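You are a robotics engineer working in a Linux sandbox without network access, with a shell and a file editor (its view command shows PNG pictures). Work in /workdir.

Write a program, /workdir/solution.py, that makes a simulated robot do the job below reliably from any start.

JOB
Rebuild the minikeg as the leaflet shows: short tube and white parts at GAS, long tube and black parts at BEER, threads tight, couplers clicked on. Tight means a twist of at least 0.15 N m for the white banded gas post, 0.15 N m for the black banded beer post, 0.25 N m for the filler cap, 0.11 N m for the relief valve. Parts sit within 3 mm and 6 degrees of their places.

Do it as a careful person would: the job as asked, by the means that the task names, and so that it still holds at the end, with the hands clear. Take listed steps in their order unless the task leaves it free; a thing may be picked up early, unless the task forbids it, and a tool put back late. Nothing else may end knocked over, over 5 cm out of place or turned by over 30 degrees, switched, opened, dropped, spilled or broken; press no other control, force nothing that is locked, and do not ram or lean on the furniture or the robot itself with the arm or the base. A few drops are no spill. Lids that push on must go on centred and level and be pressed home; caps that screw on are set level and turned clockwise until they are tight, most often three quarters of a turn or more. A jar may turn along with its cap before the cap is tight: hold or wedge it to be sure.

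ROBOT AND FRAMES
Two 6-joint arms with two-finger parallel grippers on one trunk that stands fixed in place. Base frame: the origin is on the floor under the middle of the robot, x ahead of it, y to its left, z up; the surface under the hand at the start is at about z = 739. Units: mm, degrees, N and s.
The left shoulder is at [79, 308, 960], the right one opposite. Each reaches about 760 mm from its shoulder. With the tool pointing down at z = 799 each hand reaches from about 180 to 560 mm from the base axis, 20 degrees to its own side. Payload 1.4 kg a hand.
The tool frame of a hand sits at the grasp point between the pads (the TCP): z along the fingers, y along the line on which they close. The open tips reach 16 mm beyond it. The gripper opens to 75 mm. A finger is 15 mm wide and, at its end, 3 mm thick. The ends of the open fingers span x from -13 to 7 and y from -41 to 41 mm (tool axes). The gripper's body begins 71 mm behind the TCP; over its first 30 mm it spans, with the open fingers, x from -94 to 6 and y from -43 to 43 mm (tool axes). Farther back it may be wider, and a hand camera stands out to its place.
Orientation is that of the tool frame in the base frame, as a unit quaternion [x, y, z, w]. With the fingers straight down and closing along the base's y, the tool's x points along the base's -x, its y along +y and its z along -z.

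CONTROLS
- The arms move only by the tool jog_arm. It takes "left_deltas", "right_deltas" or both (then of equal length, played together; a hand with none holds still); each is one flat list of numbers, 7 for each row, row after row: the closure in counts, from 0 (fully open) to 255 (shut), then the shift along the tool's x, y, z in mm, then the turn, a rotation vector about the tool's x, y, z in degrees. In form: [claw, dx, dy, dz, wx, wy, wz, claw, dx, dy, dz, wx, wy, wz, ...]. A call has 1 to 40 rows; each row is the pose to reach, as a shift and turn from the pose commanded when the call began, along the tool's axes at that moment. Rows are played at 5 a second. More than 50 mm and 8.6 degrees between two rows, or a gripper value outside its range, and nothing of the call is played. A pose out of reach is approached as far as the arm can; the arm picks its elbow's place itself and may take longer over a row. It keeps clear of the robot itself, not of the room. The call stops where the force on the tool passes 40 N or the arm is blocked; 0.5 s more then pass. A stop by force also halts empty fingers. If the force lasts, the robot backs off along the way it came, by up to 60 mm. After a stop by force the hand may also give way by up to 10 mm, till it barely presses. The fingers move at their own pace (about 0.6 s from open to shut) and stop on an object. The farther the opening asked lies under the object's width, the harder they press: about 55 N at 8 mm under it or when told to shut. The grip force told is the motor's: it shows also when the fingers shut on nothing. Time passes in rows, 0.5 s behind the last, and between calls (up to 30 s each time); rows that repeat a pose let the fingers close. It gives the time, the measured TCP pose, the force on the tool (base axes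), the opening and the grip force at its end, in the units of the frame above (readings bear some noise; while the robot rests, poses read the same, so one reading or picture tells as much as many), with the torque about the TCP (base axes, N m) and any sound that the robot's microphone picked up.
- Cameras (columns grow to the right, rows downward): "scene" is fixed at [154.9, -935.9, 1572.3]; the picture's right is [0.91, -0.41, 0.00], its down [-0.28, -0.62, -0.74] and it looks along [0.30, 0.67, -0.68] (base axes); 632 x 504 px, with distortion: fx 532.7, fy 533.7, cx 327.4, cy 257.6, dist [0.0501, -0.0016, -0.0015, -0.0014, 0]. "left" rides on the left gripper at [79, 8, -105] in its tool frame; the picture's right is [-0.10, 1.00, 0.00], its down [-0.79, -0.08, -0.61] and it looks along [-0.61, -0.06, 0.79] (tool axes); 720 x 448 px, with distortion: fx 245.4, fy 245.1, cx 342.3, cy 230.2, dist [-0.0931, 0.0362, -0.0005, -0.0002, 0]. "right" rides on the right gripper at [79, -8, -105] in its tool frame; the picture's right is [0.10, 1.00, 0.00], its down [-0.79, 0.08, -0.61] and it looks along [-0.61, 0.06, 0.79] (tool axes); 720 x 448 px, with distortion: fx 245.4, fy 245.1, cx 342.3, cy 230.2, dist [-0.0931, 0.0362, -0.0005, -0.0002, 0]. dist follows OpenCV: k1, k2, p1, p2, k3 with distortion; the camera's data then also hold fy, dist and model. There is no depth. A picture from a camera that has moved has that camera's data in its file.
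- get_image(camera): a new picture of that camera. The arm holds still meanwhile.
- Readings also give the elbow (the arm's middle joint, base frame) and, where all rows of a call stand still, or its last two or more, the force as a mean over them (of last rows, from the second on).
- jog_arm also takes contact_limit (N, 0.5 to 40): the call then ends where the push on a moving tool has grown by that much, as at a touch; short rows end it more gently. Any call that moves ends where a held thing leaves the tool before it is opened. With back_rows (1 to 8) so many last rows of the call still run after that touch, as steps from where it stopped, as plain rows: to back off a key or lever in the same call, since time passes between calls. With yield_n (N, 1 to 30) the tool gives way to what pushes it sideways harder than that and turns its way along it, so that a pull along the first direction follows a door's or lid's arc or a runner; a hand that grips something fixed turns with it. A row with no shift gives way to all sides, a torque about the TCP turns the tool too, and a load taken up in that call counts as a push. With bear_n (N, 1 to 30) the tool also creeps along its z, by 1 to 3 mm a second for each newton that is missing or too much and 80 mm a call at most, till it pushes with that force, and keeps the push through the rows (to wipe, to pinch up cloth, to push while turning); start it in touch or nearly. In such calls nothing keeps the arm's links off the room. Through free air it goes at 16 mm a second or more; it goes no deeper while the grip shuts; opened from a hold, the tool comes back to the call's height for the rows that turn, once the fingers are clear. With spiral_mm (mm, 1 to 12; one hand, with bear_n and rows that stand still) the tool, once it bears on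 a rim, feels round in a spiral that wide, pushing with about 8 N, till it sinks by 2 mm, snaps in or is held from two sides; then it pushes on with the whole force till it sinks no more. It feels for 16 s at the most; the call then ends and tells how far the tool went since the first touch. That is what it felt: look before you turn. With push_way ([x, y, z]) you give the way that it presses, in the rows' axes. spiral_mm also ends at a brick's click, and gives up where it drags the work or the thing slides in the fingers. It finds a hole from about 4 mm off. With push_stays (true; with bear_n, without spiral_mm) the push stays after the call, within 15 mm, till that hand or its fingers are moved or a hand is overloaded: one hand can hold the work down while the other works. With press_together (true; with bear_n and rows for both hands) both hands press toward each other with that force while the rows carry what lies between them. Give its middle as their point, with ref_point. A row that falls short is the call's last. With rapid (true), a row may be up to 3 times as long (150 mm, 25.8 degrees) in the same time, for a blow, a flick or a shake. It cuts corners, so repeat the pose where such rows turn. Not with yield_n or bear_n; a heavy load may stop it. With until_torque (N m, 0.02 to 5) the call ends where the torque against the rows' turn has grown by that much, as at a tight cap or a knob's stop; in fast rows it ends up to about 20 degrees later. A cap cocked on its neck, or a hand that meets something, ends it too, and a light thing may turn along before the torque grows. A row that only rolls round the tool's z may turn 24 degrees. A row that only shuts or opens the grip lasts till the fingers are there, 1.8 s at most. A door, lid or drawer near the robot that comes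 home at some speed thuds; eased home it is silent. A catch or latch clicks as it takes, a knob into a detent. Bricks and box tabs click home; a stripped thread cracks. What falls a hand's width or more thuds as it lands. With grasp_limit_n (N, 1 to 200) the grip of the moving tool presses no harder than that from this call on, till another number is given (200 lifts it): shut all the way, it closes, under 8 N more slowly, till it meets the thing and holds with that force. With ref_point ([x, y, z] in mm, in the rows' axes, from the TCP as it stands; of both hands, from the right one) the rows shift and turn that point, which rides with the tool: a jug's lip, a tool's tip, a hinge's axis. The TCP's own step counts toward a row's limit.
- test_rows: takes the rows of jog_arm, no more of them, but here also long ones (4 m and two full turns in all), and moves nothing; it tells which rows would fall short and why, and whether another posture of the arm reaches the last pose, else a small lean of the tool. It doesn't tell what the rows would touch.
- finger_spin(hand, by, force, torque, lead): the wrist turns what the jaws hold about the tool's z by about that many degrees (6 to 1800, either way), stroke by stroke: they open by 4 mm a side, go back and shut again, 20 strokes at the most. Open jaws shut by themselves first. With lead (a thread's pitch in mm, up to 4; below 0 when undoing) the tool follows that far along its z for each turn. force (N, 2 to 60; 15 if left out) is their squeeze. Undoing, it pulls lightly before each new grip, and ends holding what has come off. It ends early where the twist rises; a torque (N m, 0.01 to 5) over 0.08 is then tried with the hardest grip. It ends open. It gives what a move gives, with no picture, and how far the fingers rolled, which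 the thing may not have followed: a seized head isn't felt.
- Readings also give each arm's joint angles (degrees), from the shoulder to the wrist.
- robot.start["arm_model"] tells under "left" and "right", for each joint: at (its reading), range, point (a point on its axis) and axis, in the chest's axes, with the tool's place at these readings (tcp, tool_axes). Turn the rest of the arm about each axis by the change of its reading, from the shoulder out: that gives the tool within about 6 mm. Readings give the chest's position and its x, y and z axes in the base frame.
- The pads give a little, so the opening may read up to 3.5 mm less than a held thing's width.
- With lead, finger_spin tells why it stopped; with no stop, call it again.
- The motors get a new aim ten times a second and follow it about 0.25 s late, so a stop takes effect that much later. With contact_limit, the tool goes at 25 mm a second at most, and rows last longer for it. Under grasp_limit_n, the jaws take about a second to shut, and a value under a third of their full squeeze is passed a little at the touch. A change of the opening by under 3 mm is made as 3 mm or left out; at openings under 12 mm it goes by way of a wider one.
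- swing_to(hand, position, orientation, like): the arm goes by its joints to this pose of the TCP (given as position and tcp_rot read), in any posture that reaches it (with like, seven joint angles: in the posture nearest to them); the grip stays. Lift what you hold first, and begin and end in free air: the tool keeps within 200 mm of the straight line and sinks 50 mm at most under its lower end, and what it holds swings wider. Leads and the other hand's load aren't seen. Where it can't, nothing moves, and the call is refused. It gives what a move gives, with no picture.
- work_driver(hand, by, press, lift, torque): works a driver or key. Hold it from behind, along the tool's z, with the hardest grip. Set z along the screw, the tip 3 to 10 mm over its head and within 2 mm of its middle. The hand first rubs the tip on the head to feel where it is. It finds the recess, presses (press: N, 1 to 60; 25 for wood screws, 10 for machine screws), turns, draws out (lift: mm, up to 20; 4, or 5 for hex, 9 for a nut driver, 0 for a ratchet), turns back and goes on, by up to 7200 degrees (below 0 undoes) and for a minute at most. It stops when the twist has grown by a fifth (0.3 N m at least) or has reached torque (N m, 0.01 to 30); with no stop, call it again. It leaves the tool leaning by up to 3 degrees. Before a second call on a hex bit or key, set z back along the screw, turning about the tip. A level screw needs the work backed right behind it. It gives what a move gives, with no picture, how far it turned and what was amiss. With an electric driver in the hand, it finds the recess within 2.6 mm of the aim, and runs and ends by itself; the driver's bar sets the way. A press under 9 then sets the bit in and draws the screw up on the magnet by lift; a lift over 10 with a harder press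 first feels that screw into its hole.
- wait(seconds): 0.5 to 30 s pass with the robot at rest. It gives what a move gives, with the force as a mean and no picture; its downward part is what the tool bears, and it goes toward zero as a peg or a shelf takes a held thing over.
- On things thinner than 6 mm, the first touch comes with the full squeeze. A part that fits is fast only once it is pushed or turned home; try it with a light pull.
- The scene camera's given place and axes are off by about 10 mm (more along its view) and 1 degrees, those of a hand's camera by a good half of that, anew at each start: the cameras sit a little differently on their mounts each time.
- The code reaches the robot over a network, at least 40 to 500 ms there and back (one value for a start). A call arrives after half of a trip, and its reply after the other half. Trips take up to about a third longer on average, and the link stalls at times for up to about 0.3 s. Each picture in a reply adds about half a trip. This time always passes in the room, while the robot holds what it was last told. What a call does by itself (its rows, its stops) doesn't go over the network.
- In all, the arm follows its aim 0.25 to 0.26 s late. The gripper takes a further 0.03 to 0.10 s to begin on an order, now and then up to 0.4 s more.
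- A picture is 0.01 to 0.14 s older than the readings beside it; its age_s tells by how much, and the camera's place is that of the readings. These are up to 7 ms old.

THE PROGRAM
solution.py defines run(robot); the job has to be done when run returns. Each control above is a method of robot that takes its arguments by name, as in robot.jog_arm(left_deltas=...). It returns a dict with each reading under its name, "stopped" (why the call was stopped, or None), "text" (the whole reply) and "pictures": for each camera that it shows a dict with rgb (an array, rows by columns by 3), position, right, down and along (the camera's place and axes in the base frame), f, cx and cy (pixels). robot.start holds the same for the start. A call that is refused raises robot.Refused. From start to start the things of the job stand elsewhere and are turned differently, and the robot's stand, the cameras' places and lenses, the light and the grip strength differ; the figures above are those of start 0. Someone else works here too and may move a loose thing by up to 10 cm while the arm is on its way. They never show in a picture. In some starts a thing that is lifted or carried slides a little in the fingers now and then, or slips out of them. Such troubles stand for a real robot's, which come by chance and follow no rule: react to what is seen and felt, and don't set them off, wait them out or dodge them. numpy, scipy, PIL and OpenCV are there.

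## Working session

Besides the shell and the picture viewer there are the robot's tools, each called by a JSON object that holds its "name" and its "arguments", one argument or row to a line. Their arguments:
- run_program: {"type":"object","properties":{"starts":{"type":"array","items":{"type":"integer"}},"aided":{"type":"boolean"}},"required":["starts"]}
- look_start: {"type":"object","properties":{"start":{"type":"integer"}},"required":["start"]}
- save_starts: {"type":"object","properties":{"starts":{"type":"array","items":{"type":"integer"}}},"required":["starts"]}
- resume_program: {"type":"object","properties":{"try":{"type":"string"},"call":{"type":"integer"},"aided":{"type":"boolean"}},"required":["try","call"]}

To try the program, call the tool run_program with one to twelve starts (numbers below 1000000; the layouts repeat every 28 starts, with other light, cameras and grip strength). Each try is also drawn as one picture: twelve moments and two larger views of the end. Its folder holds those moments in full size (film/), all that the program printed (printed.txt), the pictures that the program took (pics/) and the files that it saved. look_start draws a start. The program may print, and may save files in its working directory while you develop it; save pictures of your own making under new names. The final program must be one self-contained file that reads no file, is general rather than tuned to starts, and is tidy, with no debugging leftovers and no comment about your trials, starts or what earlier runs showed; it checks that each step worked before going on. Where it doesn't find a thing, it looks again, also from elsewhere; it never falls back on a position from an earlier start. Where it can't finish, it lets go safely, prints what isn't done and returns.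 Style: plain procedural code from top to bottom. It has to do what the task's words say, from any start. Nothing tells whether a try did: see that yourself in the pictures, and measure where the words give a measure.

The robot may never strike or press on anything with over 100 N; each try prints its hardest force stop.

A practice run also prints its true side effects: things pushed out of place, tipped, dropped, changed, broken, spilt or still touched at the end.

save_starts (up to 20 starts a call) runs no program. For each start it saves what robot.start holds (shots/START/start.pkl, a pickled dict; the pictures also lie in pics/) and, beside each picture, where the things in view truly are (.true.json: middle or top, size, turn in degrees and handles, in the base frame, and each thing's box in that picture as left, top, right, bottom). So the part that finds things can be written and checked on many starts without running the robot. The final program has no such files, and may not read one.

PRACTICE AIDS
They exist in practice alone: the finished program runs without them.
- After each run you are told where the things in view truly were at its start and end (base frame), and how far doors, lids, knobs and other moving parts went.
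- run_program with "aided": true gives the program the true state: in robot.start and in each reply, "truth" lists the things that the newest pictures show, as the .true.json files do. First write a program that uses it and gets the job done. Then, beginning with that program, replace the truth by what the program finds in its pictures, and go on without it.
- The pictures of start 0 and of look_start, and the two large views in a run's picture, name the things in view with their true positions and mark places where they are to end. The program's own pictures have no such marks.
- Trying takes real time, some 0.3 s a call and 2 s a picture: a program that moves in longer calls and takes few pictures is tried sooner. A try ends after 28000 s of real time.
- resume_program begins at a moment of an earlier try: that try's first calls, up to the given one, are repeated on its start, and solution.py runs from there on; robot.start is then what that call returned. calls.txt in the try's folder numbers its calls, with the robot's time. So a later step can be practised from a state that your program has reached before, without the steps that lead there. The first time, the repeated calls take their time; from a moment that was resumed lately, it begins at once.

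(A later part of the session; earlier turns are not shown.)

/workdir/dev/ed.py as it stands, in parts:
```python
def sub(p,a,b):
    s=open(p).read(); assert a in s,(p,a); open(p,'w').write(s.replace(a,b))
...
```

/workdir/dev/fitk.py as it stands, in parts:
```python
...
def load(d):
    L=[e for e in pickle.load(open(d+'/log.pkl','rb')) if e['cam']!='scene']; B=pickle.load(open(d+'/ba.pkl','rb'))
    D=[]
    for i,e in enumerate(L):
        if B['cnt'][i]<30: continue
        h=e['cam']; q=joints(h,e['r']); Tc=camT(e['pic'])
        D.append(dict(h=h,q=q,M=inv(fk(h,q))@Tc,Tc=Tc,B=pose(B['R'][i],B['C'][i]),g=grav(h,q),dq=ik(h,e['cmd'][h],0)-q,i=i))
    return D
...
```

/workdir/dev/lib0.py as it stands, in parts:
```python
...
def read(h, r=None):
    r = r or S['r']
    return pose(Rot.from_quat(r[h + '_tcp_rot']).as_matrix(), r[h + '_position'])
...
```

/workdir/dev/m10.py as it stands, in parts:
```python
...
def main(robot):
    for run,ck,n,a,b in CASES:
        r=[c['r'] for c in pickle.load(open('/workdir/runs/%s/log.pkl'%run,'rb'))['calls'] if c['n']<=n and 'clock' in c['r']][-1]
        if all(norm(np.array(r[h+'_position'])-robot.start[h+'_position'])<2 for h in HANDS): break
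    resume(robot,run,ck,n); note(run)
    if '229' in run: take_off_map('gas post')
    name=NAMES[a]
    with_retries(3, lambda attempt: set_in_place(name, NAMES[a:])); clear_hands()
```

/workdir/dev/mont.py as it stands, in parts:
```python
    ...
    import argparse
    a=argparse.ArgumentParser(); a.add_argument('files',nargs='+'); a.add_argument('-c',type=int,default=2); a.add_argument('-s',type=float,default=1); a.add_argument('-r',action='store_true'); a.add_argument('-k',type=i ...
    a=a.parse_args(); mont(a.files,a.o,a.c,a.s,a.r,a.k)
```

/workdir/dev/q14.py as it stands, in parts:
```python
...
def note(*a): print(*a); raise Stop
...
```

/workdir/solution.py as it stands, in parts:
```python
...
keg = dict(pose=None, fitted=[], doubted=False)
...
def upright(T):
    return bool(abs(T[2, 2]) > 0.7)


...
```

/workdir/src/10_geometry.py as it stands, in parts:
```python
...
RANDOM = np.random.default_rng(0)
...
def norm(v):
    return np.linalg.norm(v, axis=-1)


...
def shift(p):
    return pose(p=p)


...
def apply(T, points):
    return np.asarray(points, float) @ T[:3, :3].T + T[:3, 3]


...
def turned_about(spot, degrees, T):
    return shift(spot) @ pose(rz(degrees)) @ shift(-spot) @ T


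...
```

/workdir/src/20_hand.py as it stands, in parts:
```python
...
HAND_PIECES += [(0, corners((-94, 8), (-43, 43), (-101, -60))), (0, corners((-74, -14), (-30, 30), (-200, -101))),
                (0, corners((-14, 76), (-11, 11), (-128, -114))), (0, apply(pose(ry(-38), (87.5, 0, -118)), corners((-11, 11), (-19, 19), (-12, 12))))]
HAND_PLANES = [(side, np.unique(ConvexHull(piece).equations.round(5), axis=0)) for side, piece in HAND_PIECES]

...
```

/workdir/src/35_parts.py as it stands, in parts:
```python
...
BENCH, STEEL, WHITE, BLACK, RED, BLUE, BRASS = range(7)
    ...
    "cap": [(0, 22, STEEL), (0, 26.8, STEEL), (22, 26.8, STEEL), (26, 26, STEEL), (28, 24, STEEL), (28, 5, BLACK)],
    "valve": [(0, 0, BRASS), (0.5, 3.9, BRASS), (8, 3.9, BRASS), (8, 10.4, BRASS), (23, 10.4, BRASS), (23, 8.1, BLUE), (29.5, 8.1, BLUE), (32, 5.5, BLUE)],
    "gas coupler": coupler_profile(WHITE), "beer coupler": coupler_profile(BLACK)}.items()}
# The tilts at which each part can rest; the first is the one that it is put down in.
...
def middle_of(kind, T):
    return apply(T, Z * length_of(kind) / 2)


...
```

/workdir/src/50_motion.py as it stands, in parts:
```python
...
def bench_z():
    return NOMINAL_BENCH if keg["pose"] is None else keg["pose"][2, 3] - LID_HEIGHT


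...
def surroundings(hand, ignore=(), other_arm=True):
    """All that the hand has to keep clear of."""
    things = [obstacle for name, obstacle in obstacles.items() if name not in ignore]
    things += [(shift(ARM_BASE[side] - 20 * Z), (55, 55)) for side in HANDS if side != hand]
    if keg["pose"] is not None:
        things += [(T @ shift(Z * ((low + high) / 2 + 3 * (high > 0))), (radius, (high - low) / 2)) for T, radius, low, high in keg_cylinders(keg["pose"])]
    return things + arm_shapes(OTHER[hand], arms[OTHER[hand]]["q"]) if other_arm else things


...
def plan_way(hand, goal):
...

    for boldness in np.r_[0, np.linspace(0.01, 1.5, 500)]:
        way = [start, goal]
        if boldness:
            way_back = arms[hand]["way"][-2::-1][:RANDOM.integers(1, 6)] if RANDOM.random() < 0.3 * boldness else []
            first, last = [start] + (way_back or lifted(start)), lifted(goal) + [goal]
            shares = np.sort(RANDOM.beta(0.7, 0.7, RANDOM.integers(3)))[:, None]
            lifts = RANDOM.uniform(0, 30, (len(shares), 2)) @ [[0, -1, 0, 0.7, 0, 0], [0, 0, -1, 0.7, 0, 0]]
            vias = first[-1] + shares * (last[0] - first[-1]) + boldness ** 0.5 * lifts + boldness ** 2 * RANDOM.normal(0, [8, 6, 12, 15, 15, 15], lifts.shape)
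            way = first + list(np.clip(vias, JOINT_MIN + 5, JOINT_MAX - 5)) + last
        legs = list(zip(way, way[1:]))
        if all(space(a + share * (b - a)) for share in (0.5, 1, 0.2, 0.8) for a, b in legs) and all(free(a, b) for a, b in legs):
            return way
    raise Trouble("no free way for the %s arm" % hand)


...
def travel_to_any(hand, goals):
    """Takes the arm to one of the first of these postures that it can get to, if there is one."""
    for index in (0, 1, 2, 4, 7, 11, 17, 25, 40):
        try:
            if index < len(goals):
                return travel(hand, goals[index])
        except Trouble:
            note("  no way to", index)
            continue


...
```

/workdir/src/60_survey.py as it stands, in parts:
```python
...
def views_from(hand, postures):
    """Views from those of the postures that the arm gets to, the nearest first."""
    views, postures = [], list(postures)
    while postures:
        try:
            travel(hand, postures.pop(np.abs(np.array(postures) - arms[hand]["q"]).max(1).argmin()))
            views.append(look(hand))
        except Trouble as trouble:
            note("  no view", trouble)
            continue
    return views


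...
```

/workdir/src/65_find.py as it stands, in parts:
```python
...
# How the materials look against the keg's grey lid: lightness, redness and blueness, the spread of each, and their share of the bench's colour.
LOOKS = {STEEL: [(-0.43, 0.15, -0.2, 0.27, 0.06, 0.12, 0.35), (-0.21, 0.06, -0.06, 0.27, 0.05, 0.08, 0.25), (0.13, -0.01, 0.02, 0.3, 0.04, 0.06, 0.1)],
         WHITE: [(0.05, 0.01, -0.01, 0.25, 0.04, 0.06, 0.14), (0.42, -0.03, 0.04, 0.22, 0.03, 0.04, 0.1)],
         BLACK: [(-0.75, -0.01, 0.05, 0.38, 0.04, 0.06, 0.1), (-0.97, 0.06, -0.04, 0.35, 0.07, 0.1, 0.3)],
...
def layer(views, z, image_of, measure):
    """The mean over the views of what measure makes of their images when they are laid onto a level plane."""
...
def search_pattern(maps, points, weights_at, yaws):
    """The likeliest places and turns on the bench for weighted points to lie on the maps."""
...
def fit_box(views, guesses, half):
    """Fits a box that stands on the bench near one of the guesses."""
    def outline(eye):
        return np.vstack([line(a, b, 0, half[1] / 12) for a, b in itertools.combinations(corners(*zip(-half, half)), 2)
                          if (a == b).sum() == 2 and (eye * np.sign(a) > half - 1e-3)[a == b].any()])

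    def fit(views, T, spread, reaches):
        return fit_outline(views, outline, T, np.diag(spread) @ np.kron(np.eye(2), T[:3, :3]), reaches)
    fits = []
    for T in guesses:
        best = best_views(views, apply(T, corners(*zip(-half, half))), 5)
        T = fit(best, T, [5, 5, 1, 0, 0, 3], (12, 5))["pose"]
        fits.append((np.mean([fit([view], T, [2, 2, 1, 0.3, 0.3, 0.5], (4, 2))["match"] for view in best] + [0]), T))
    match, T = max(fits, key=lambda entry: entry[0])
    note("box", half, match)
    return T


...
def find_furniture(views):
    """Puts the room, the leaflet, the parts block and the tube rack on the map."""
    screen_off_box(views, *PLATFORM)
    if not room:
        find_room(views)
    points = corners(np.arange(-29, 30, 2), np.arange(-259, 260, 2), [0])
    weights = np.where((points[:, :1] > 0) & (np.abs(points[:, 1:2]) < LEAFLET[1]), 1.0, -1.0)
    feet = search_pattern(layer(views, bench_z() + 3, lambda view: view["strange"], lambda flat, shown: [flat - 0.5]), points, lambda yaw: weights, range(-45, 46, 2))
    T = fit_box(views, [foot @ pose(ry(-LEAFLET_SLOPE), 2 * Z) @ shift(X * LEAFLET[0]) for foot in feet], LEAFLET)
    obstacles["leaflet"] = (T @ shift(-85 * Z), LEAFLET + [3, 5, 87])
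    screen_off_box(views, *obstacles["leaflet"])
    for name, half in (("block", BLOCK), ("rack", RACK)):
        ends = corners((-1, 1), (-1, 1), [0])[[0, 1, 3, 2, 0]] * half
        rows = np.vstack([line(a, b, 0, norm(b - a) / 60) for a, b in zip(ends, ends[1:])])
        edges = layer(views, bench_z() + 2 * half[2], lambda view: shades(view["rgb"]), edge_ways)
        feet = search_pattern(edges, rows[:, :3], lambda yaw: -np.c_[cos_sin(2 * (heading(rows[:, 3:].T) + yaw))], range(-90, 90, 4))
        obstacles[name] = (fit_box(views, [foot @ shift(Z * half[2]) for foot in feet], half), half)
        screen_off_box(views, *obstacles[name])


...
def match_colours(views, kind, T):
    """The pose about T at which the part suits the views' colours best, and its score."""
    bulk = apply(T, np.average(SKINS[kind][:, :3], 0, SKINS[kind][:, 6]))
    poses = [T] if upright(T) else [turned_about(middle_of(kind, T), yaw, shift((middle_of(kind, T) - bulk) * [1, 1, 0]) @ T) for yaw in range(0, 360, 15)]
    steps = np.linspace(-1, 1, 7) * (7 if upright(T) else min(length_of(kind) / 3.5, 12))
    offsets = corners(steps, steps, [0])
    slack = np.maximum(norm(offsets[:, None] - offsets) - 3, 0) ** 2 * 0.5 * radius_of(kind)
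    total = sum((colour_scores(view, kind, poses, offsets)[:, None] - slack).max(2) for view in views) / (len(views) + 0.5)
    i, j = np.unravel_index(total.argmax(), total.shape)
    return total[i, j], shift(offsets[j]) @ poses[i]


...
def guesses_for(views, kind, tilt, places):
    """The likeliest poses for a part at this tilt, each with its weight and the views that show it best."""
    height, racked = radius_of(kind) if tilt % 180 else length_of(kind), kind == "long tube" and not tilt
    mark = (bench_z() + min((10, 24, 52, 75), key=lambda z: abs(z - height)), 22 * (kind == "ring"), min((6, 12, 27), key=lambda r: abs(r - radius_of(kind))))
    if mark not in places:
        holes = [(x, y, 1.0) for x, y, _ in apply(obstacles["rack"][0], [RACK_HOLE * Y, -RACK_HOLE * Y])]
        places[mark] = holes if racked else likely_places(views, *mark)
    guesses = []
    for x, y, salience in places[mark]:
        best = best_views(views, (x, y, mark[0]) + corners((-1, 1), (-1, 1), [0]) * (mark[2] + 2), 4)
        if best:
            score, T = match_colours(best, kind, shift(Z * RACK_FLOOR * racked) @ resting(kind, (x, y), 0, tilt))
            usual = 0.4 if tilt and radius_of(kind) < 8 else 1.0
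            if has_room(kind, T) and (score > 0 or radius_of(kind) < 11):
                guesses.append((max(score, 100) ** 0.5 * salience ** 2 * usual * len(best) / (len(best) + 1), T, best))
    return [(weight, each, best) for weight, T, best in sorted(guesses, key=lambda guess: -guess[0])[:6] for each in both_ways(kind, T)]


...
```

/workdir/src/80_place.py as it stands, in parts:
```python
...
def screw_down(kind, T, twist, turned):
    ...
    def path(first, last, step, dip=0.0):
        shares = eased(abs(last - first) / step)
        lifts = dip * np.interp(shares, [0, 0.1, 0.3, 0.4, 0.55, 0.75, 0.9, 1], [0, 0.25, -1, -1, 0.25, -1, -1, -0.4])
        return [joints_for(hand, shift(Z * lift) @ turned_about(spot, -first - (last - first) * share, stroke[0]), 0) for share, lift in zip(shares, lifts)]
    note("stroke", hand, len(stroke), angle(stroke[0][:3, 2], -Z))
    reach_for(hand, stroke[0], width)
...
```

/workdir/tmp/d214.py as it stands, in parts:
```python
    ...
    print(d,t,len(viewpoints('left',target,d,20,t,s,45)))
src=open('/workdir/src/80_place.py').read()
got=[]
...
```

```bash
cd /workdir; cat > tmp/e.py <<'EOF'
exec(open('/workdir/dev/ed.py').read())
sub('src/20_hand.py','(-128, -114))), (0, apply(','(-128, -114))),\n                (0, apply(')
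sub('src/35_parts.py','(23, 10.4, BRASS), (23, 8.1, BLUE),','(23, 10.4, BRASS), (23, 8.1, BLUE),\n             ')
sub('src/50_motion.py','(radius, (high - low) / 2)) for T,','(radius, (high - low) / 2))\n                   for T,')
sub('src/50_motion.py','''            vias = first[-1] + shares * (last[0] - first[-1]) + boldness ** 0.5 * lifts + boldness ** 2 * RANDOM.normal(0, [8, 6, 12, 15, 15, 15], lifts.shape)
''','''            swerves = RANDOM.normal(0, [8, 6, 12, 15, 15, 15], lifts.shape)
            vias = first[-1] + shares * (last[0] - first[-1]) + boldness ** 0.5 * lifts + boldness ** 2 * swerves
''')
sub('src/65_find.py','0.08, 0.25), (0.13,','0.08, 0.25),\n                 (0.13,')
sub('src/65_find.py','''    feet = search_pattern(layer(views, bench_z() + 3, lambda view: view["strange"], lambda flat, shown: [flat - 0.5]), points,''','''    covered = layer(views, bench_z() + 3, lambda view: view["strange"], lambda flat, shown: [flat - 0.5])
    feet = search_pattern(covered, points,''')
sub('src/65_find.py','''    poses = [T] if upright(T) else [turned_about(middle_of(kind, T), yaw, shift((middle_of(kind, T) - bulk) * [1, 1, 0]) @ T) for yaw in range(0, 360, 15)]
''','''    middle = middle_of(kind, T)
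    poses = [T] if upright(T) else [turned_about(middle, yaw, shift((middle - bulk) * [1, 1, 0]) @ T) for yaw in range(0, 360, 15)]
''')
sub('src/65_find.py','22 * (kind == "ring"), min((6,','22 * (kind == "ring"),\n            min((6,')
sub('src/80_place.py','stroke[0]), 0) for share, lift in','stroke[0]), 0)\n                for share, lift in')
sub('src/65_find.py','''    match, T = max(fits, key=lambda entry: entry[0])
    note("box", half, match)
    return T
''','''    return max(fits, key=lambda entry: entry[0])[1]
''')
sub('src/60_survey.py','''        except Trouble as trouble:
            note("  no view", trouble)
''','''        except Trouble:
            note("  no view")
''')
s=open('src/10_geometry.py').read()
open('src/10_geometry.py','w').write('''"""Rebuilds the minikeg.

The arms are first calibrated by looking at the keg. The hand cameras then map the bench, and the parts are fitted one after
the other in the leaflet's order: each is picked up, measured in the hand, set into its place, checked by the cameras, and
screwed down or clicked on. After a setback the hands are cleared, the part is looked for again, and the step is repeated.
Lengths are in mm, angles in degrees, and poses are 4 x 4 matrices in the base frame.
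"""
'''+s)
EOF
grep -c covered src/65_find.py; python3 tmp/e.py; python3 dev/final.py; python3 -m py_compile solution.py; cp solution.py tmp/final_v1.py; df -h /workdir | tail -1
```

```text
0
unused top: set()
unused in note_fingers {'eye'}
unused in edge_ways {'shown'}
unused in find_furniture {'shown'}
unused in run {'attempt'}
2432 lines; longest 148
/dev/vda        252G   13G   69G  16% /
```

{"name": "run_program", "arguments": {
  "starts": [300,301,302,303,304,305,306,307]
}}

```text
start 300: the program ran to its end; ended at 1670 s after 717 calls; force stops 0; side effects: none; picture: runs/066_start300/film.png
truly, at the start (base frame, mm): minikeg middle [329.0, -132.0, 819.0], turned -93.0 degrees; short gas tube middle [549.0, -3.0, 769.0], turned -18.0 degrees; poppet valve middle [541.0, 40.0, 757.0], turned -147.0 degrees; long beer tube middle [472.0, 200.0, 814.0], turned -113.0 degrees; poppet valve middle [361.0, 293.0, 757.0], turned -39.0 degrees; sealing ring middle [535.0, -88.0, 747.0], turned -38.0 degrees; white banded gas post middle [285.0, 168.0, 756.0], turned 145.0 degrees; gas coupler middle [499.0, -212.0, 757.0], turned -108.0 degrees; black banded beer post middle [291.0, 99.0, 756.0], turned -131.0 degrees; beer coupler middle [324.0, -307.0, 757.0], turned 97.0 degrees; filler cap middle [248.0, -306.0, 757.0], turned 100.0 degrees; relief valve middle [375.0, 29.0, 754.0], turned 44.0 degrees; parts block middle [364.0, 181.0, 752.0], turned -94.0 degrees; tube rack middle [460.0, 171.0, 761.0], turned -113.0 degrees
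truly, at the end (base frame, mm): minikeg middle [329.0, -131.0, 819.0], turned -94.0 degrees; sealing ring middle [364.0, -134.0, 877.0], turned -10.0 degrees; white banded gas post middle [304.0, -82.0, 894.0], turned -162.0 degrees; gas coupler middle [304.0, -82.0, 928.0], turned 154.0 degrees; black banded beer post middle [297.0, -177.0, 894.0], turned 137.0 degrees; beer coupler middle [297.0, -177.0, 928.0], turned -73.0 degrees; filler cap middle [364.0, -134.0, 895.0], turned -93.0 degrees; relief valve middle [364.0, -134.0, 917.0], turned -160.0 degrees; parts block middle [364.0, 181.0, 752.0], turned -94.0 degrees; tube rack middle [460.0, 171.0, 761.0], turned -113.0 degrees
Setback: the valve isn't where it was
The keg is rebuilt.

start 301: the program ran to its end; ended at 1583 s after 823 calls; force stops 1, the hardest at 40 N; side effects: none; picture: runs/066_start301/film.png
truly, at the start (base frame, mm): minikeg middle [476.0, -34.0, 807.0], turned 8.0 degrees; short gas tube middle [611.0, 97.0, 757.0], turned -103.0 degrees; poppet valve middle [398.0, 231.0, 744.0], turned -81.0 degrees; long beer tube middle [510.0, 239.0, 802.0], turned -81.0 degrees; poppet valve middle [307.0, 218.0, 744.0], turned -114.0 degrees; sealing ring middle [248.0, -252.0, 735.0], turned -141.0 degrees; white banded gas post middle [315.0, -13.0, 743.0], turned 57.0 degrees; gas coupler middle [469.0, -280.0, 744.0], turned 10.0 degrees; black banded beer post middle [293.0, -141.0, 743.0], turned 17.0 degrees; beer coupler middle [528.0, -210.0, 744.0], turned -63.0 degrees; filler cap middle [312.0, -355.0, 745.0], turned -9.0 degrees; relief valve middle [265.0, 278.0, 741.0], turned -71.0 degrees; parts block middle [432.0, 192.0, 740.0], turned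 -93.0 degrees; tube rack middle [515.0, 207.0, 749.0], turned -81.0 degrees
truly, at the end (base frame, mm): minikeg middle [476.0, -34.0, 807.0], turned 8.0 degrees; sealing ring middle [471.0, 2.0, 865.0], turned 99.0 degrees; white banded gas post middle [432.0, -68.0, 882.0], turned -155.0 degrees; gas coupler middle [432.0, -68.0, 915.0], turned -152.0 degrees; black banded beer post middle [527.0, -55.0, 882.0], turned -65.0 degrees; beer coupler middle [527.0, -55.0, 915.0], turned -86.0 degrees; filler cap middle [471.0, 2.0, 883.0], turned 86.0 degrees; relief valve middle [471.0, 2.0, 904.0], turned -35.0 degrees; parts block middle [432.0, 192.0, 740.0], turned -93.0 degrees
Setback: the beer poppet hasn't stayed in its place
The keg is rebuilt.

start 302: the program ran to its end; ended at 2968 s after 1261 calls; force stops 0; side effects: none; picture: runs/066_start302/film.png
truly, at the start (base frame, mm): minikeg middle [400.0, 15.0, 820.0], turned -158.0 degrees; short gas tube middle [357.0, 199.0, 770.0], turned 51.0 degrees; long beer tube middle [520.0, 335.0, 815.0], turned -86.0 degrees; poppet valve middle [448.0, 341.0, 757.0], turned -56.0 degrees; sealing ring middle [623.0, -376.0, 748.0], turned -74.0 degrees; white banded gas post middle [659.0, 112.0, 756.0], turned -161.0 degrees; gas coupler middle [490.0, -137.0, 757.0], turned -152.0 degrees; black banded beer post middle [612.0, 65.0, 756.0], turned -80.0 degrees; beer coupler middle [449.0, -310.0, 757.0], turned -126.0 degrees; filler cap middle [391.0, -225.0, 758.0], turned -155.0 degrees; relief valve middle [568.0, 407.0, 754.0], turned -99.0 degrees; parts block middle [415.0, 259.0, 753.0], turned -84.0 degrees; tube rack middle [522.0, 303.0, 762.0], turned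 -86.0 degrees
truly, at the end (base frame, mm): minikeg middle [400.0, 16.0, 820.0], turned -159.0 degrees; sealing ring middle [413.0, -18.0, 878.0], turned 55.0 degrees; white banded gas post middle [435.0, 59.0, 895.0], turned 79.0 degrees; gas coupler middle [435.0, 59.0, 928.0], turned 161.0 degrees; black banded beer post middle [345.0, 25.0, 895.0], turned 121.0 degrees; beer coupler middle [345.0, 25.0, 929.0], turned 164.0 degrees; filler cap middle [413.0, -18.0, 896.0], turned -135.0 degrees; relief valve middle [413.0, -18.0, 917.0], turned -22.0 degrees
Setback: the gas poppet isn't to be seen
Setback: the gas poppet isn't where it was
The keg is rebuilt.

start 303: the program ran to its end; ended at 1438 s after 781 calls; force stops 0; side effects: none; picture: runs/066_start303/film.png
truly, at the start (base frame, mm): minikeg middle [486.0, -141.0, 816.0], turned 6.0 degrees; short gas tube middle [537.0, 16.0, 766.0], turned 4.0 degrees; poppet valve middle [322.0, 33.0, 754.0], turned -23.0 degrees; long beer tube middle [642.0, 149.0, 811.0], turned -114.0 degrees; poppet valve middle [310.0, 153.0, 754.0], turned 175.0 degrees; sealing ring middle [404.0, -329.0, 744.0], turned -2.0 degrees; white banded gas post middle [661.0, -119.0, 753.0], turned 59.0 degrees; gas coupler middle [623.0, -291.0, 754.0], turned -57.0 degrees; black banded beer post middle [302.0, -123.0, 753.0], turned 140.0 degrees; beer coupler middle [476.0, -406.0, 754.0], turned 130.0 degrees; filler cap middle [322.0, -495.0, 754.0], turned 90.0 degrees; relief valve middle [548.0, -291.0, 750.0], turned 40.0 degrees; parts block middle [483.0, 79.0, 749.0], turned -93.0 degrees; tube rack middle [629.0, 120.0, 758.0], turned -114.0 degrees
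truly, at the end (base frame, mm): minikeg middle [485.0, -140.0, 816.0], turned 5.0 degrees; sealing ring middle [482.0, -103.0, 874.0], turned 144.0 degrees; white banded gas post middle [440.0, -172.0, 891.0], turned 163.0 degrees; gas coupler middle [440.0, -172.0, 925.0], turned 130.0 degrees; black banded beer post middle [535.0, -164.0, 891.0], turned -108.0 degrees; beer coupler middle [535.0, -164.0, 925.0], turned -100.0 degrees; filler cap middle [482.0, -104.0, 892.0], turned 161.0 degrees; relief valve middle [482.0, -104.0, 913.0], turned 92.0 degrees
The keg is rebuilt.

start 304: the program ran to its end; ended at 1569 s after 715 calls; force stops 0; side effects: none; picture: runs/066_start304/film.png
truly, at the start (base frame, mm): minikeg middle [380.0, 20.0, 815.0], turned 49.0 degrees; short gas tube middle [292.0, 205.0, 765.0], turned -67.0 degrees; poppet valve middle [526.0, 46.0, 752.0], turned 27.0 degrees; long beer tube middle [510.0, 283.0, 810.0], turned -119.0 degrees; poppet valve middle [389.0, 338.0, 752.0], turned 46.0 degrees; sealing ring middle [426.0, -279.0, 743.0], turned 116.0 degrees; white banded gas post middle [471.0, 432.0, 751.0], turned 95.0 degrees; gas coupler middle [473.0, -140.0, 752.0], turned 39.0 degrees; black banded beer post middle [627.0, 28.0, 751.0], turned -73.0 degrees; beer coupler middle [530.0, -282.0, 752.0], turned -17.0 degrees; filler cap middle [294.0, -212.0, 753.0], turned -98.0 degrees; relief valve middle [225.0, 312.0, 749.0], turned 62.0 degrees; parts block middle [392.0, 236.0, 748.0], turned -86.0 degrees; tube rack middle [494.0, 255.0, 757.0], turned -119.0 degrees
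truly, at the end (base frame, mm): minikeg middle [380.0, 22.0, 815.0], turned 47.0 degrees; sealing ring middle [354.0, 46.0, 873.0], turned -127.0 degrees; white banded gas post middle [368.0, -32.0, 890.0], turned -37.0 degrees; gas coupler middle [368.0, -32.0, 923.0], turned -60.0 degrees; black banded beer post middle [433.0, 38.0, 890.0], turned 35.0 degrees; beer coupler middle [433.0, 38.0, 924.0], turned -90.0 degrees; filler cap middle [353.0, 47.0, 891.0], turned 139.0 degrees; relief valve middle [353.0, 47.0, 912.0], turned 9.0 degrees; parts block middle [392.0, 236.0, 748.0], turned -86.0 degrees; tube rack middle [494.0, 255.0, 757.0], turned -119.0 degrees
The keg is rebuilt.

start 305: the program ran to its end; ended at 3473 s after 1666 calls; force stops 0; side effects: none; picture: runs/066_start305/film.png
truly, at the start (base frame, mm): minikeg middle [411.0, -130.0, 812.0], turned 46.0 degrees; short gas tube middle [517.0, 28.0, 762.0], turned 130.0 degrees; poppet valve middle [354.0, 33.0, 749.0], turned -44.0 degrees; long beer tube middle [529.0, 188.0, 807.0], turned -90.0 degrees; poppet valve middle [605.0, -10.0, 749.0], turned 151.0 degrees; sealing ring middle [510.0, -412.0, 740.0], turned 180.0 degrees; white banded gas post middle [228.0, 45.0, 749.0], turned -96.0 degrees; gas coupler middle [472.0, -337.0, 750.0], turned -26.0 degrees; black banded beer post middle [263.0, 248.0, 749.0], turned -82.0 degrees; beer coupler middle [538.0, -560.0, 750.0], turned 177.0 degrees; filler cap middle [416.0, -460.0, 750.0], turned 103.0 degrees; relief valve middle [249.0, -29.0, 746.0], turned -132.0 degrees; parts block middle [400.0, 131.0, 745.0], turned -90.0 degrees; tube rack middle [530.0, 156.0, 754.0], turned -90.0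 degrees
truly, at the end (base frame, mm): minikeg middle [410.0, -129.0, 812.0], turned 45.0 degrees; sealing ring middle [385.0, -104.0, 870.0], turned -9.0 degrees; white banded gas post middle [396.0, -183.0, 887.0], turned -130.0 degrees; gas coupler middle [396.0, -183.0, 921.0], turned -93.0 degrees; black banded beer post middle [464.0, -115.0, 887.0], turned -115.0 degrees; beer coupler middle [464.0, -115.0, 921.0], turned -85.0 degrees; filler cap middle [385.0, -103.0, 888.0], turned 72.0 degrees; relief valve middle [385.0, -103.0, 909.0], turned 159.0 degrees; parts block middle [400.0, 131.0, 745.0], turned -90.0 degrees
Setback: the gas poppet isn't to be seen
Setback: out of reach for the right arm
Setback: the ring isn't where it was
Setback: the gas poppet isn't where it was
The keg is rebuilt.

start 306: the program ran to its end; ended at 1518 s after 661 calls; force stops 0; side effects: none; picture: runs/066_start306/film.png
truly, at the start (base frame, mm): minikeg middle [395.0, -100.0, 826.0], turned -85.0 degrees; short gas tube middle [513.0, 285.0, 776.0], turned 48.0 degrees; poppet valve middle [517.0, 54.0, 763.0], turned 68.0 degrees; long beer tube middle [558.0, 225.0, 821.0], turned -89.0 degrees; poppet valve middle [500.0, 175.0, 763.0], turned 30.0 degrees; sealing ring middle [653.0, -56.0, 754.0], turned 103.0 degrees; white banded gas post middle [606.0, 75.0, 763.0], turned 90.0 degrees; gas coupler middle [453.0, -297.0, 764.0], turned 147.0 degrees; black banded beer post middle [338.0, 73.0, 763.0], turned 24.0 degrees; beer coupler middle [567.0, -436.0, 764.0], turned -10.0 degrees; filler cap middle [555.0, -94.0, 764.0], turned 48.0 degrees; relief valve middle [310.0, 233.0, 760.0], turned -34.0 degrees; parts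 block middle [459.0, 189.0, 759.0], turned -93.0 degrees; tube rack middle [558.0, 193.0, 768.0], turned -89.0 degrees
truly, at the end (base frame, mm): minikeg middle [394.0, -100.0, 826.0], turned -85.0 degrees; sealing ring middle [430.0, -97.0, 884.0], turned 85.0 degrees; white banded gas post middle [362.0, -54.0, 901.0], turned 79.0 degrees; gas coupler middle [362.0, -54.0, 935.0], turned 156.0 degrees; black banded beer post middle [370.0, -150.0, 901.0], turned -121.0 degrees; beer coupler middle [370.0, -150.0, 935.0], turned -101.0 degrees; filler cap middle [430.0, -97.0, 902.0], turned -5.0 degrees; relief valve middle [430.0, -97.0, 923.0], turned -170.0 degrees; parts block middle [459.0, 189.0, 759.0], turned -93.0 degrees
The keg is rebuilt.

start 307: the program ran to its end; ended at 1776 s after 827 calls; force stops 0; side effects: none; picture: runs/066_start307/film.png
truly, at the start (base frame, mm): minikeg middle [449.0, -28.0, 813.0], turned -92.0 degrees; short gas tube middle [503.0, 109.0, 763.0], turned -36.0 degrees; poppet valve middle [383.0, 107.0, 750.0], turned -75.0 degrees; long beer tube middle [597.0, 315.0, 808.0], turned -103.0 degrees; poppet valve middle [626.0, 133.0, 750.0], turned 67.0 degrees; sealing ring middle [359.0, -167.0, 741.0], turned 176.0 degrees; white banded gas post middle [285.0, -5.0, 750.0], turned -59.0 degrees; gas coupler middle [609.0, -208.0, 751.0], turned -31.0 degrees; black banded beer post middle [673.0, 211.0, 750.0], turned -9.0 degrees; beer coupler middle [462.0, -251.0, 751.0], turned -128.0 degrees; filler cap middle [577.0, -393.0, 751.0], turned 169.0 degrees; relief valve middle [368.0, 175.0, 747.0], turned 172.0 degrees; parts block middle [493.0, 212.0, 746.0], turned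 -96.0 degrees; tube rack middle [590.0, 283.0, 755.0], turned -103.0 degrees
truly, at the end (base frame, mm): minikeg middle [448.0, -27.0, 813.0], turned -93.0 degrees; sealing ring middle [483.0, -29.0, 871.0], turned 138.0 degrees; white banded gas post middle [423.0, 23.0, 888.0], turned 151.0 degrees; gas coupler middle [423.0, 23.0, 922.0], turned 163.0 degrees; black banded beer post middle [417.0, -73.0, 888.0], turned 68.0 degrees; beer coupler middle [417.0, -73.0, 922.0], turned 146.0 degrees; filler cap middle [484.0, -29.0, 889.0], turned -156.0 degrees; relief valve middle [484.0, -29.0, 910.0], turned -14.0 degrees
Setback: the beer post isn't where it was
The keg is rebuilt.
```

```bash
cd /workdir; ls runs/066_start301 runs/066_start301/film; cat runs/066_start301/printed.txt | head; grep -n -i "force\|stop" runs/066_start301/calls.txt | head -5; sed -n 200,204p runs/066_start301/calls.txt | cut -c1-200; ls runs/066_start301/pics | wc -l; ls runs/066_start301/pics | head -8
```

```text
runs/066_start301:
calls.txt
film
film.png
pics
printed.txt
solution.py

runs/066_start301/film:
00_0s.png
01_30s.png
02_69s.png
03_169s.png
04_251s.png
05_374s.png
06_549s.png
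07_750s.png
08_977s.png
09_1204s.png
10_1416s.png
11_1583s.png
Setback: the beer poppet hasn't stayed in its place
The keg is rebuilt.
200 354.7 s get_image
201 358.9 s jog_arm
202 363.6 s jog_arm
203 363.7 s get_image
204 363.8 s get_image
388
000_left.json
000_left.png
000_right.json
000_right.png
000_scene.json
000_scene.png
001_left.json
001_left.png
```

View /workdir/runs/066_start301/film.png

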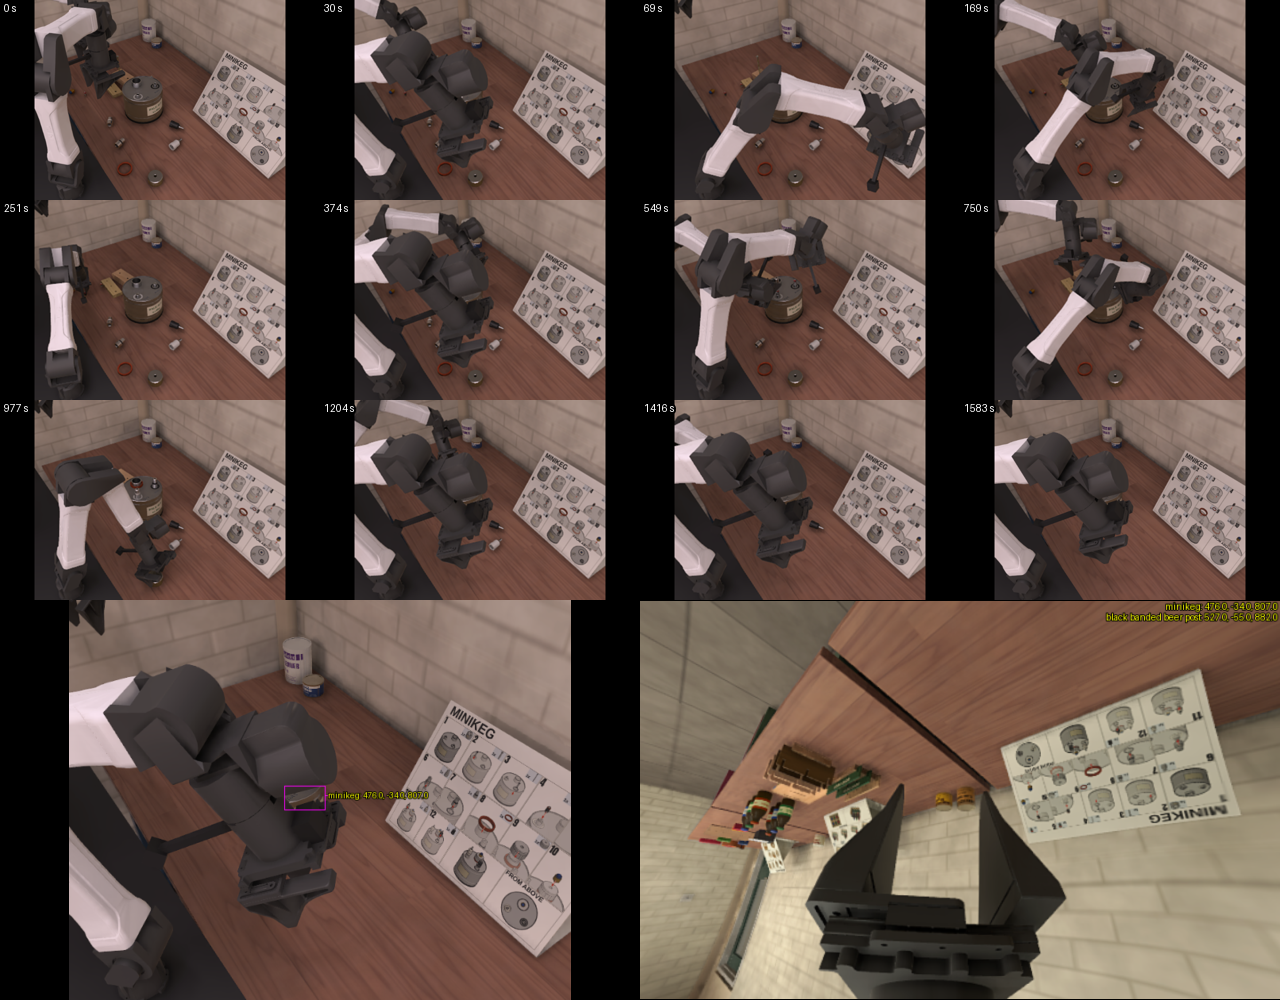

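```bash
cd /workdir; cat runs/066_start301/pics/100_*.json | tr -d ' \n' | cut -c1-400; cat > dev/sheet.py <<'EOF'
# sheet.py run kx ky kz from to  : crops of the keg lid from the hand cameras
import sys,json,glob,os,cv2,numpy as np
run=sys.argv[1]; K=np.array(list(map(float,sys.argv[2:5])))+[0,0,70]; a,b=map(int,sys.argv[5:7]); px=int(sys.argv[7]) if len(sys.argv)>7 else 150
ims=[]
for f in sorted(glob.glob('/workdir/runs/%s/pics/*.png'%run),key=lambda f:int(os.path.basename(f).split('_')[0])):
    n=int(os.path.basename(f).split('_')[0])
    if not a<=n<=b or 'scene' in f: continue
    c=json.load(open(f[:-4]+'.json')); d=K-np.array(c['position']); z=d@c['along']
    if z<60 or np.linalg.norm(d)>300: continue
    F=c.get('f',c.get('fx')); u=c['cx']+F*(d@c['right'])/z; v=c['cy']+F*(d@c['down'])/z
    if not(40<u<680 and 30<v<330): continue
    h=F*80/z; s=px/2/h
    im=cv2.warpAffine(cv2.imread(f),np.array([[-s,0,px/2+s*u],[0,-s,px/2+s*v]]),(px,px),flags=cv2.INTER_CUBIC)
    cv2.putText(im,str(n),(2,12),0,.45,(0,255,255),1); ims.append(im)
w=1500//px; ims+=[ims[0]*0]*(-len(ims)%w)
cv2.imwrite('/workdir/tmp/a.png',np.vstack([np.hstack(ims[i:i+w]) for i in range(0,len(ims),w)])); print(len(ims))
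EOF
python3 dev/sheet.py 066_start301 476 -34 807 45 135
```

```text
{"position":[405.2,-235.1,977.8],"right":[-0.0177,0.9197,0.3921],"down":[0.8428,-0.1972,0.5007],"along":[0.5378,0.3393,-0.7717],"f":245.4,"cx":342.3,"cy":230.2,"fy":245.1,"dist":[-0.0931,0.0362,-0.0005,-0.0002,0],"model":"radial","age_s":0.026}
10
```

View /workdir/tmp/a.png

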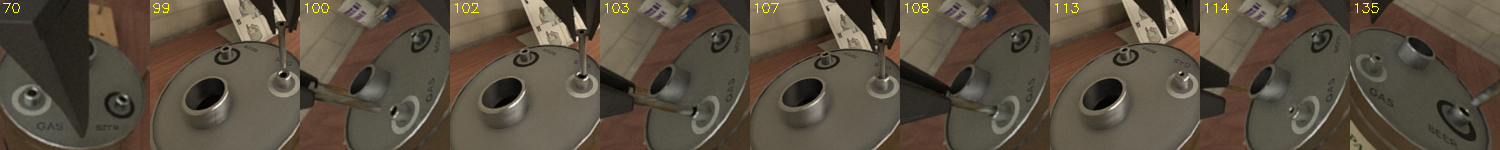

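```bash
cd /workdir; python3 dev/sheet.py 066_start301 476 -34 807 135 830 125
```

```text
96
```

View /workdir/tmp/a.png

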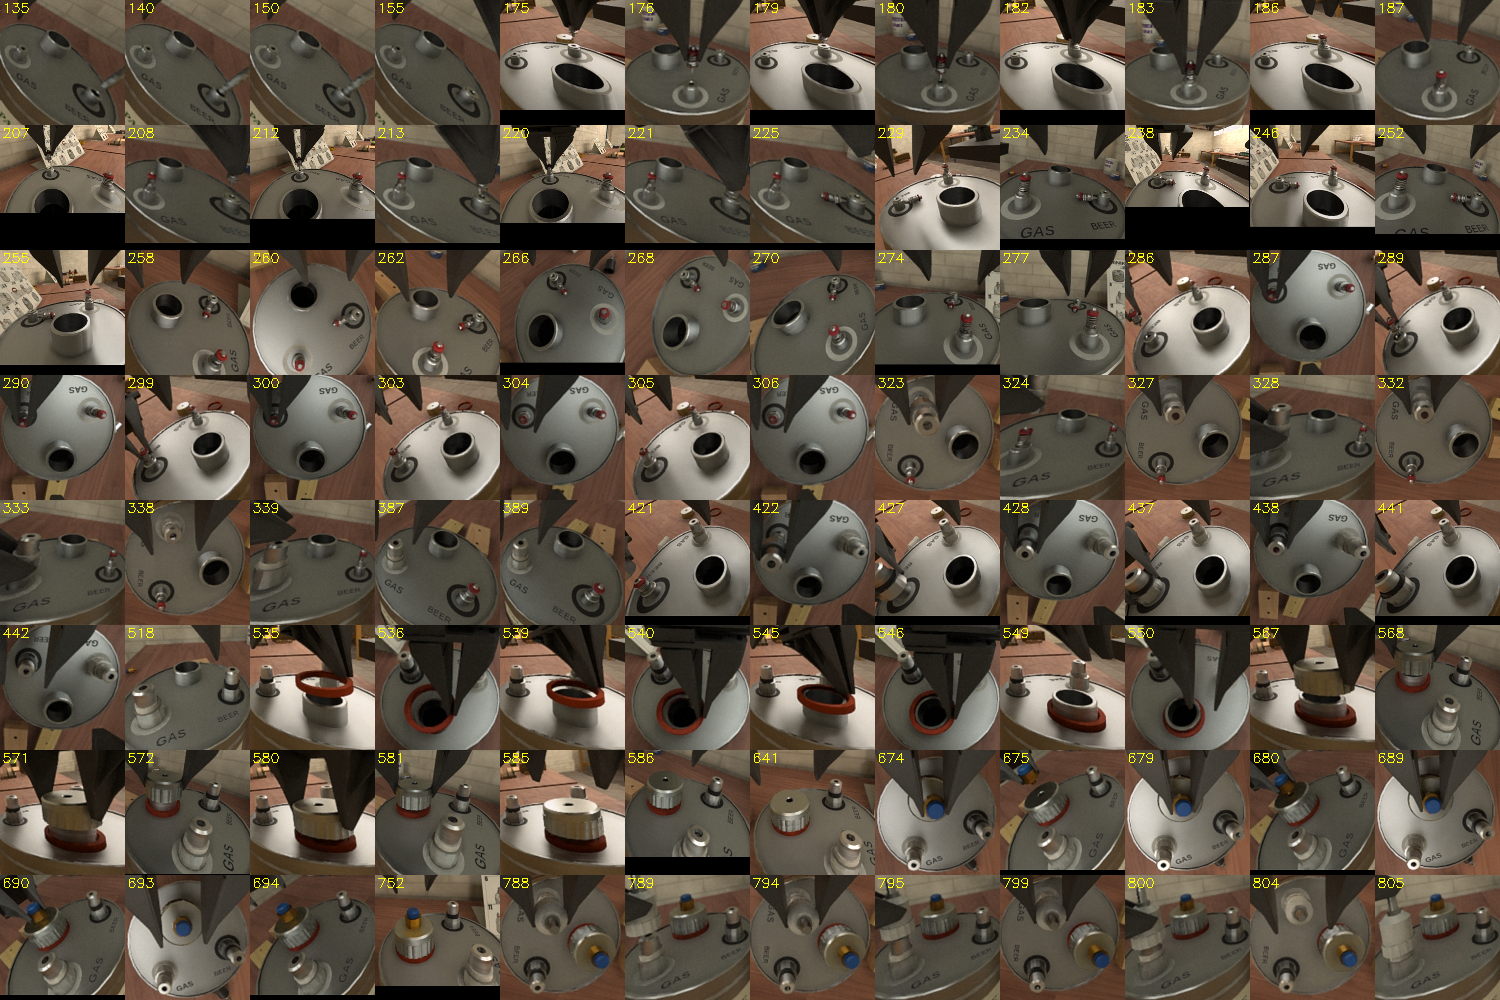

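```bash
cd /workdir; tail -62 runs/066_start301/calls.txt | awk '{printf "%s:%.1f%s ", $1, $2-p, substr($4,1,1); p=$2}'; echo; python3 dev/sheet.py 066_start302 400 15 820 60 950 100; cp tmp/a.png tmp/b.png; python3 dev/sheet.py 066_start305 411 -130 812 60 1350 100; python3 -c "
import cv2,numpy as np
cv2.imwrite('/workdir/tmp/a.png',np.vstack([cv2.imread('/workdir/tmp/b.png'),cv2.imread('/workdir/tmp/a.png')]))"
```

```text
762:1490.4j 763:1.9j 764:1.3j 765:2.9j 766:0.0g 767:1.7j 768:1.5j 769:0.1g 770:2.8j 771:0.9j 772:1.0j 773:1.0j 774:0.9j 775:1.0j 776:0.9j 777:2.2j 778:5.2j 779:1.3j 780:1.0j 781:6.7j 782:0.0g 783:0.1g 784:2.5j 785:0.9j 786:1.0j 787:0.9j 788:0.1g 789:0.1g 790:2.2j 791:1.0j 792:0.9j 793:1.0j 794:2.0j 795:0.0g 796:0.1g 797:9.9j 798:2.3j 799:0.1g 800:0.1g 801:2.6j 802:0.9j 803:2.0j 804:0.0g 805:0.2g 806:4.1j 807:0.7j 808:3.1j 809:2.0j 810:1.0j 811:0.9j 812:1.0j 813:0.9j 814:1.0j 815:0.9j 816:1.0j 817:0.9j 818:2.0j 819:0.9j 820:2.0j 821:0.8j 822:0.9j 823:3.7j 
105
135
```

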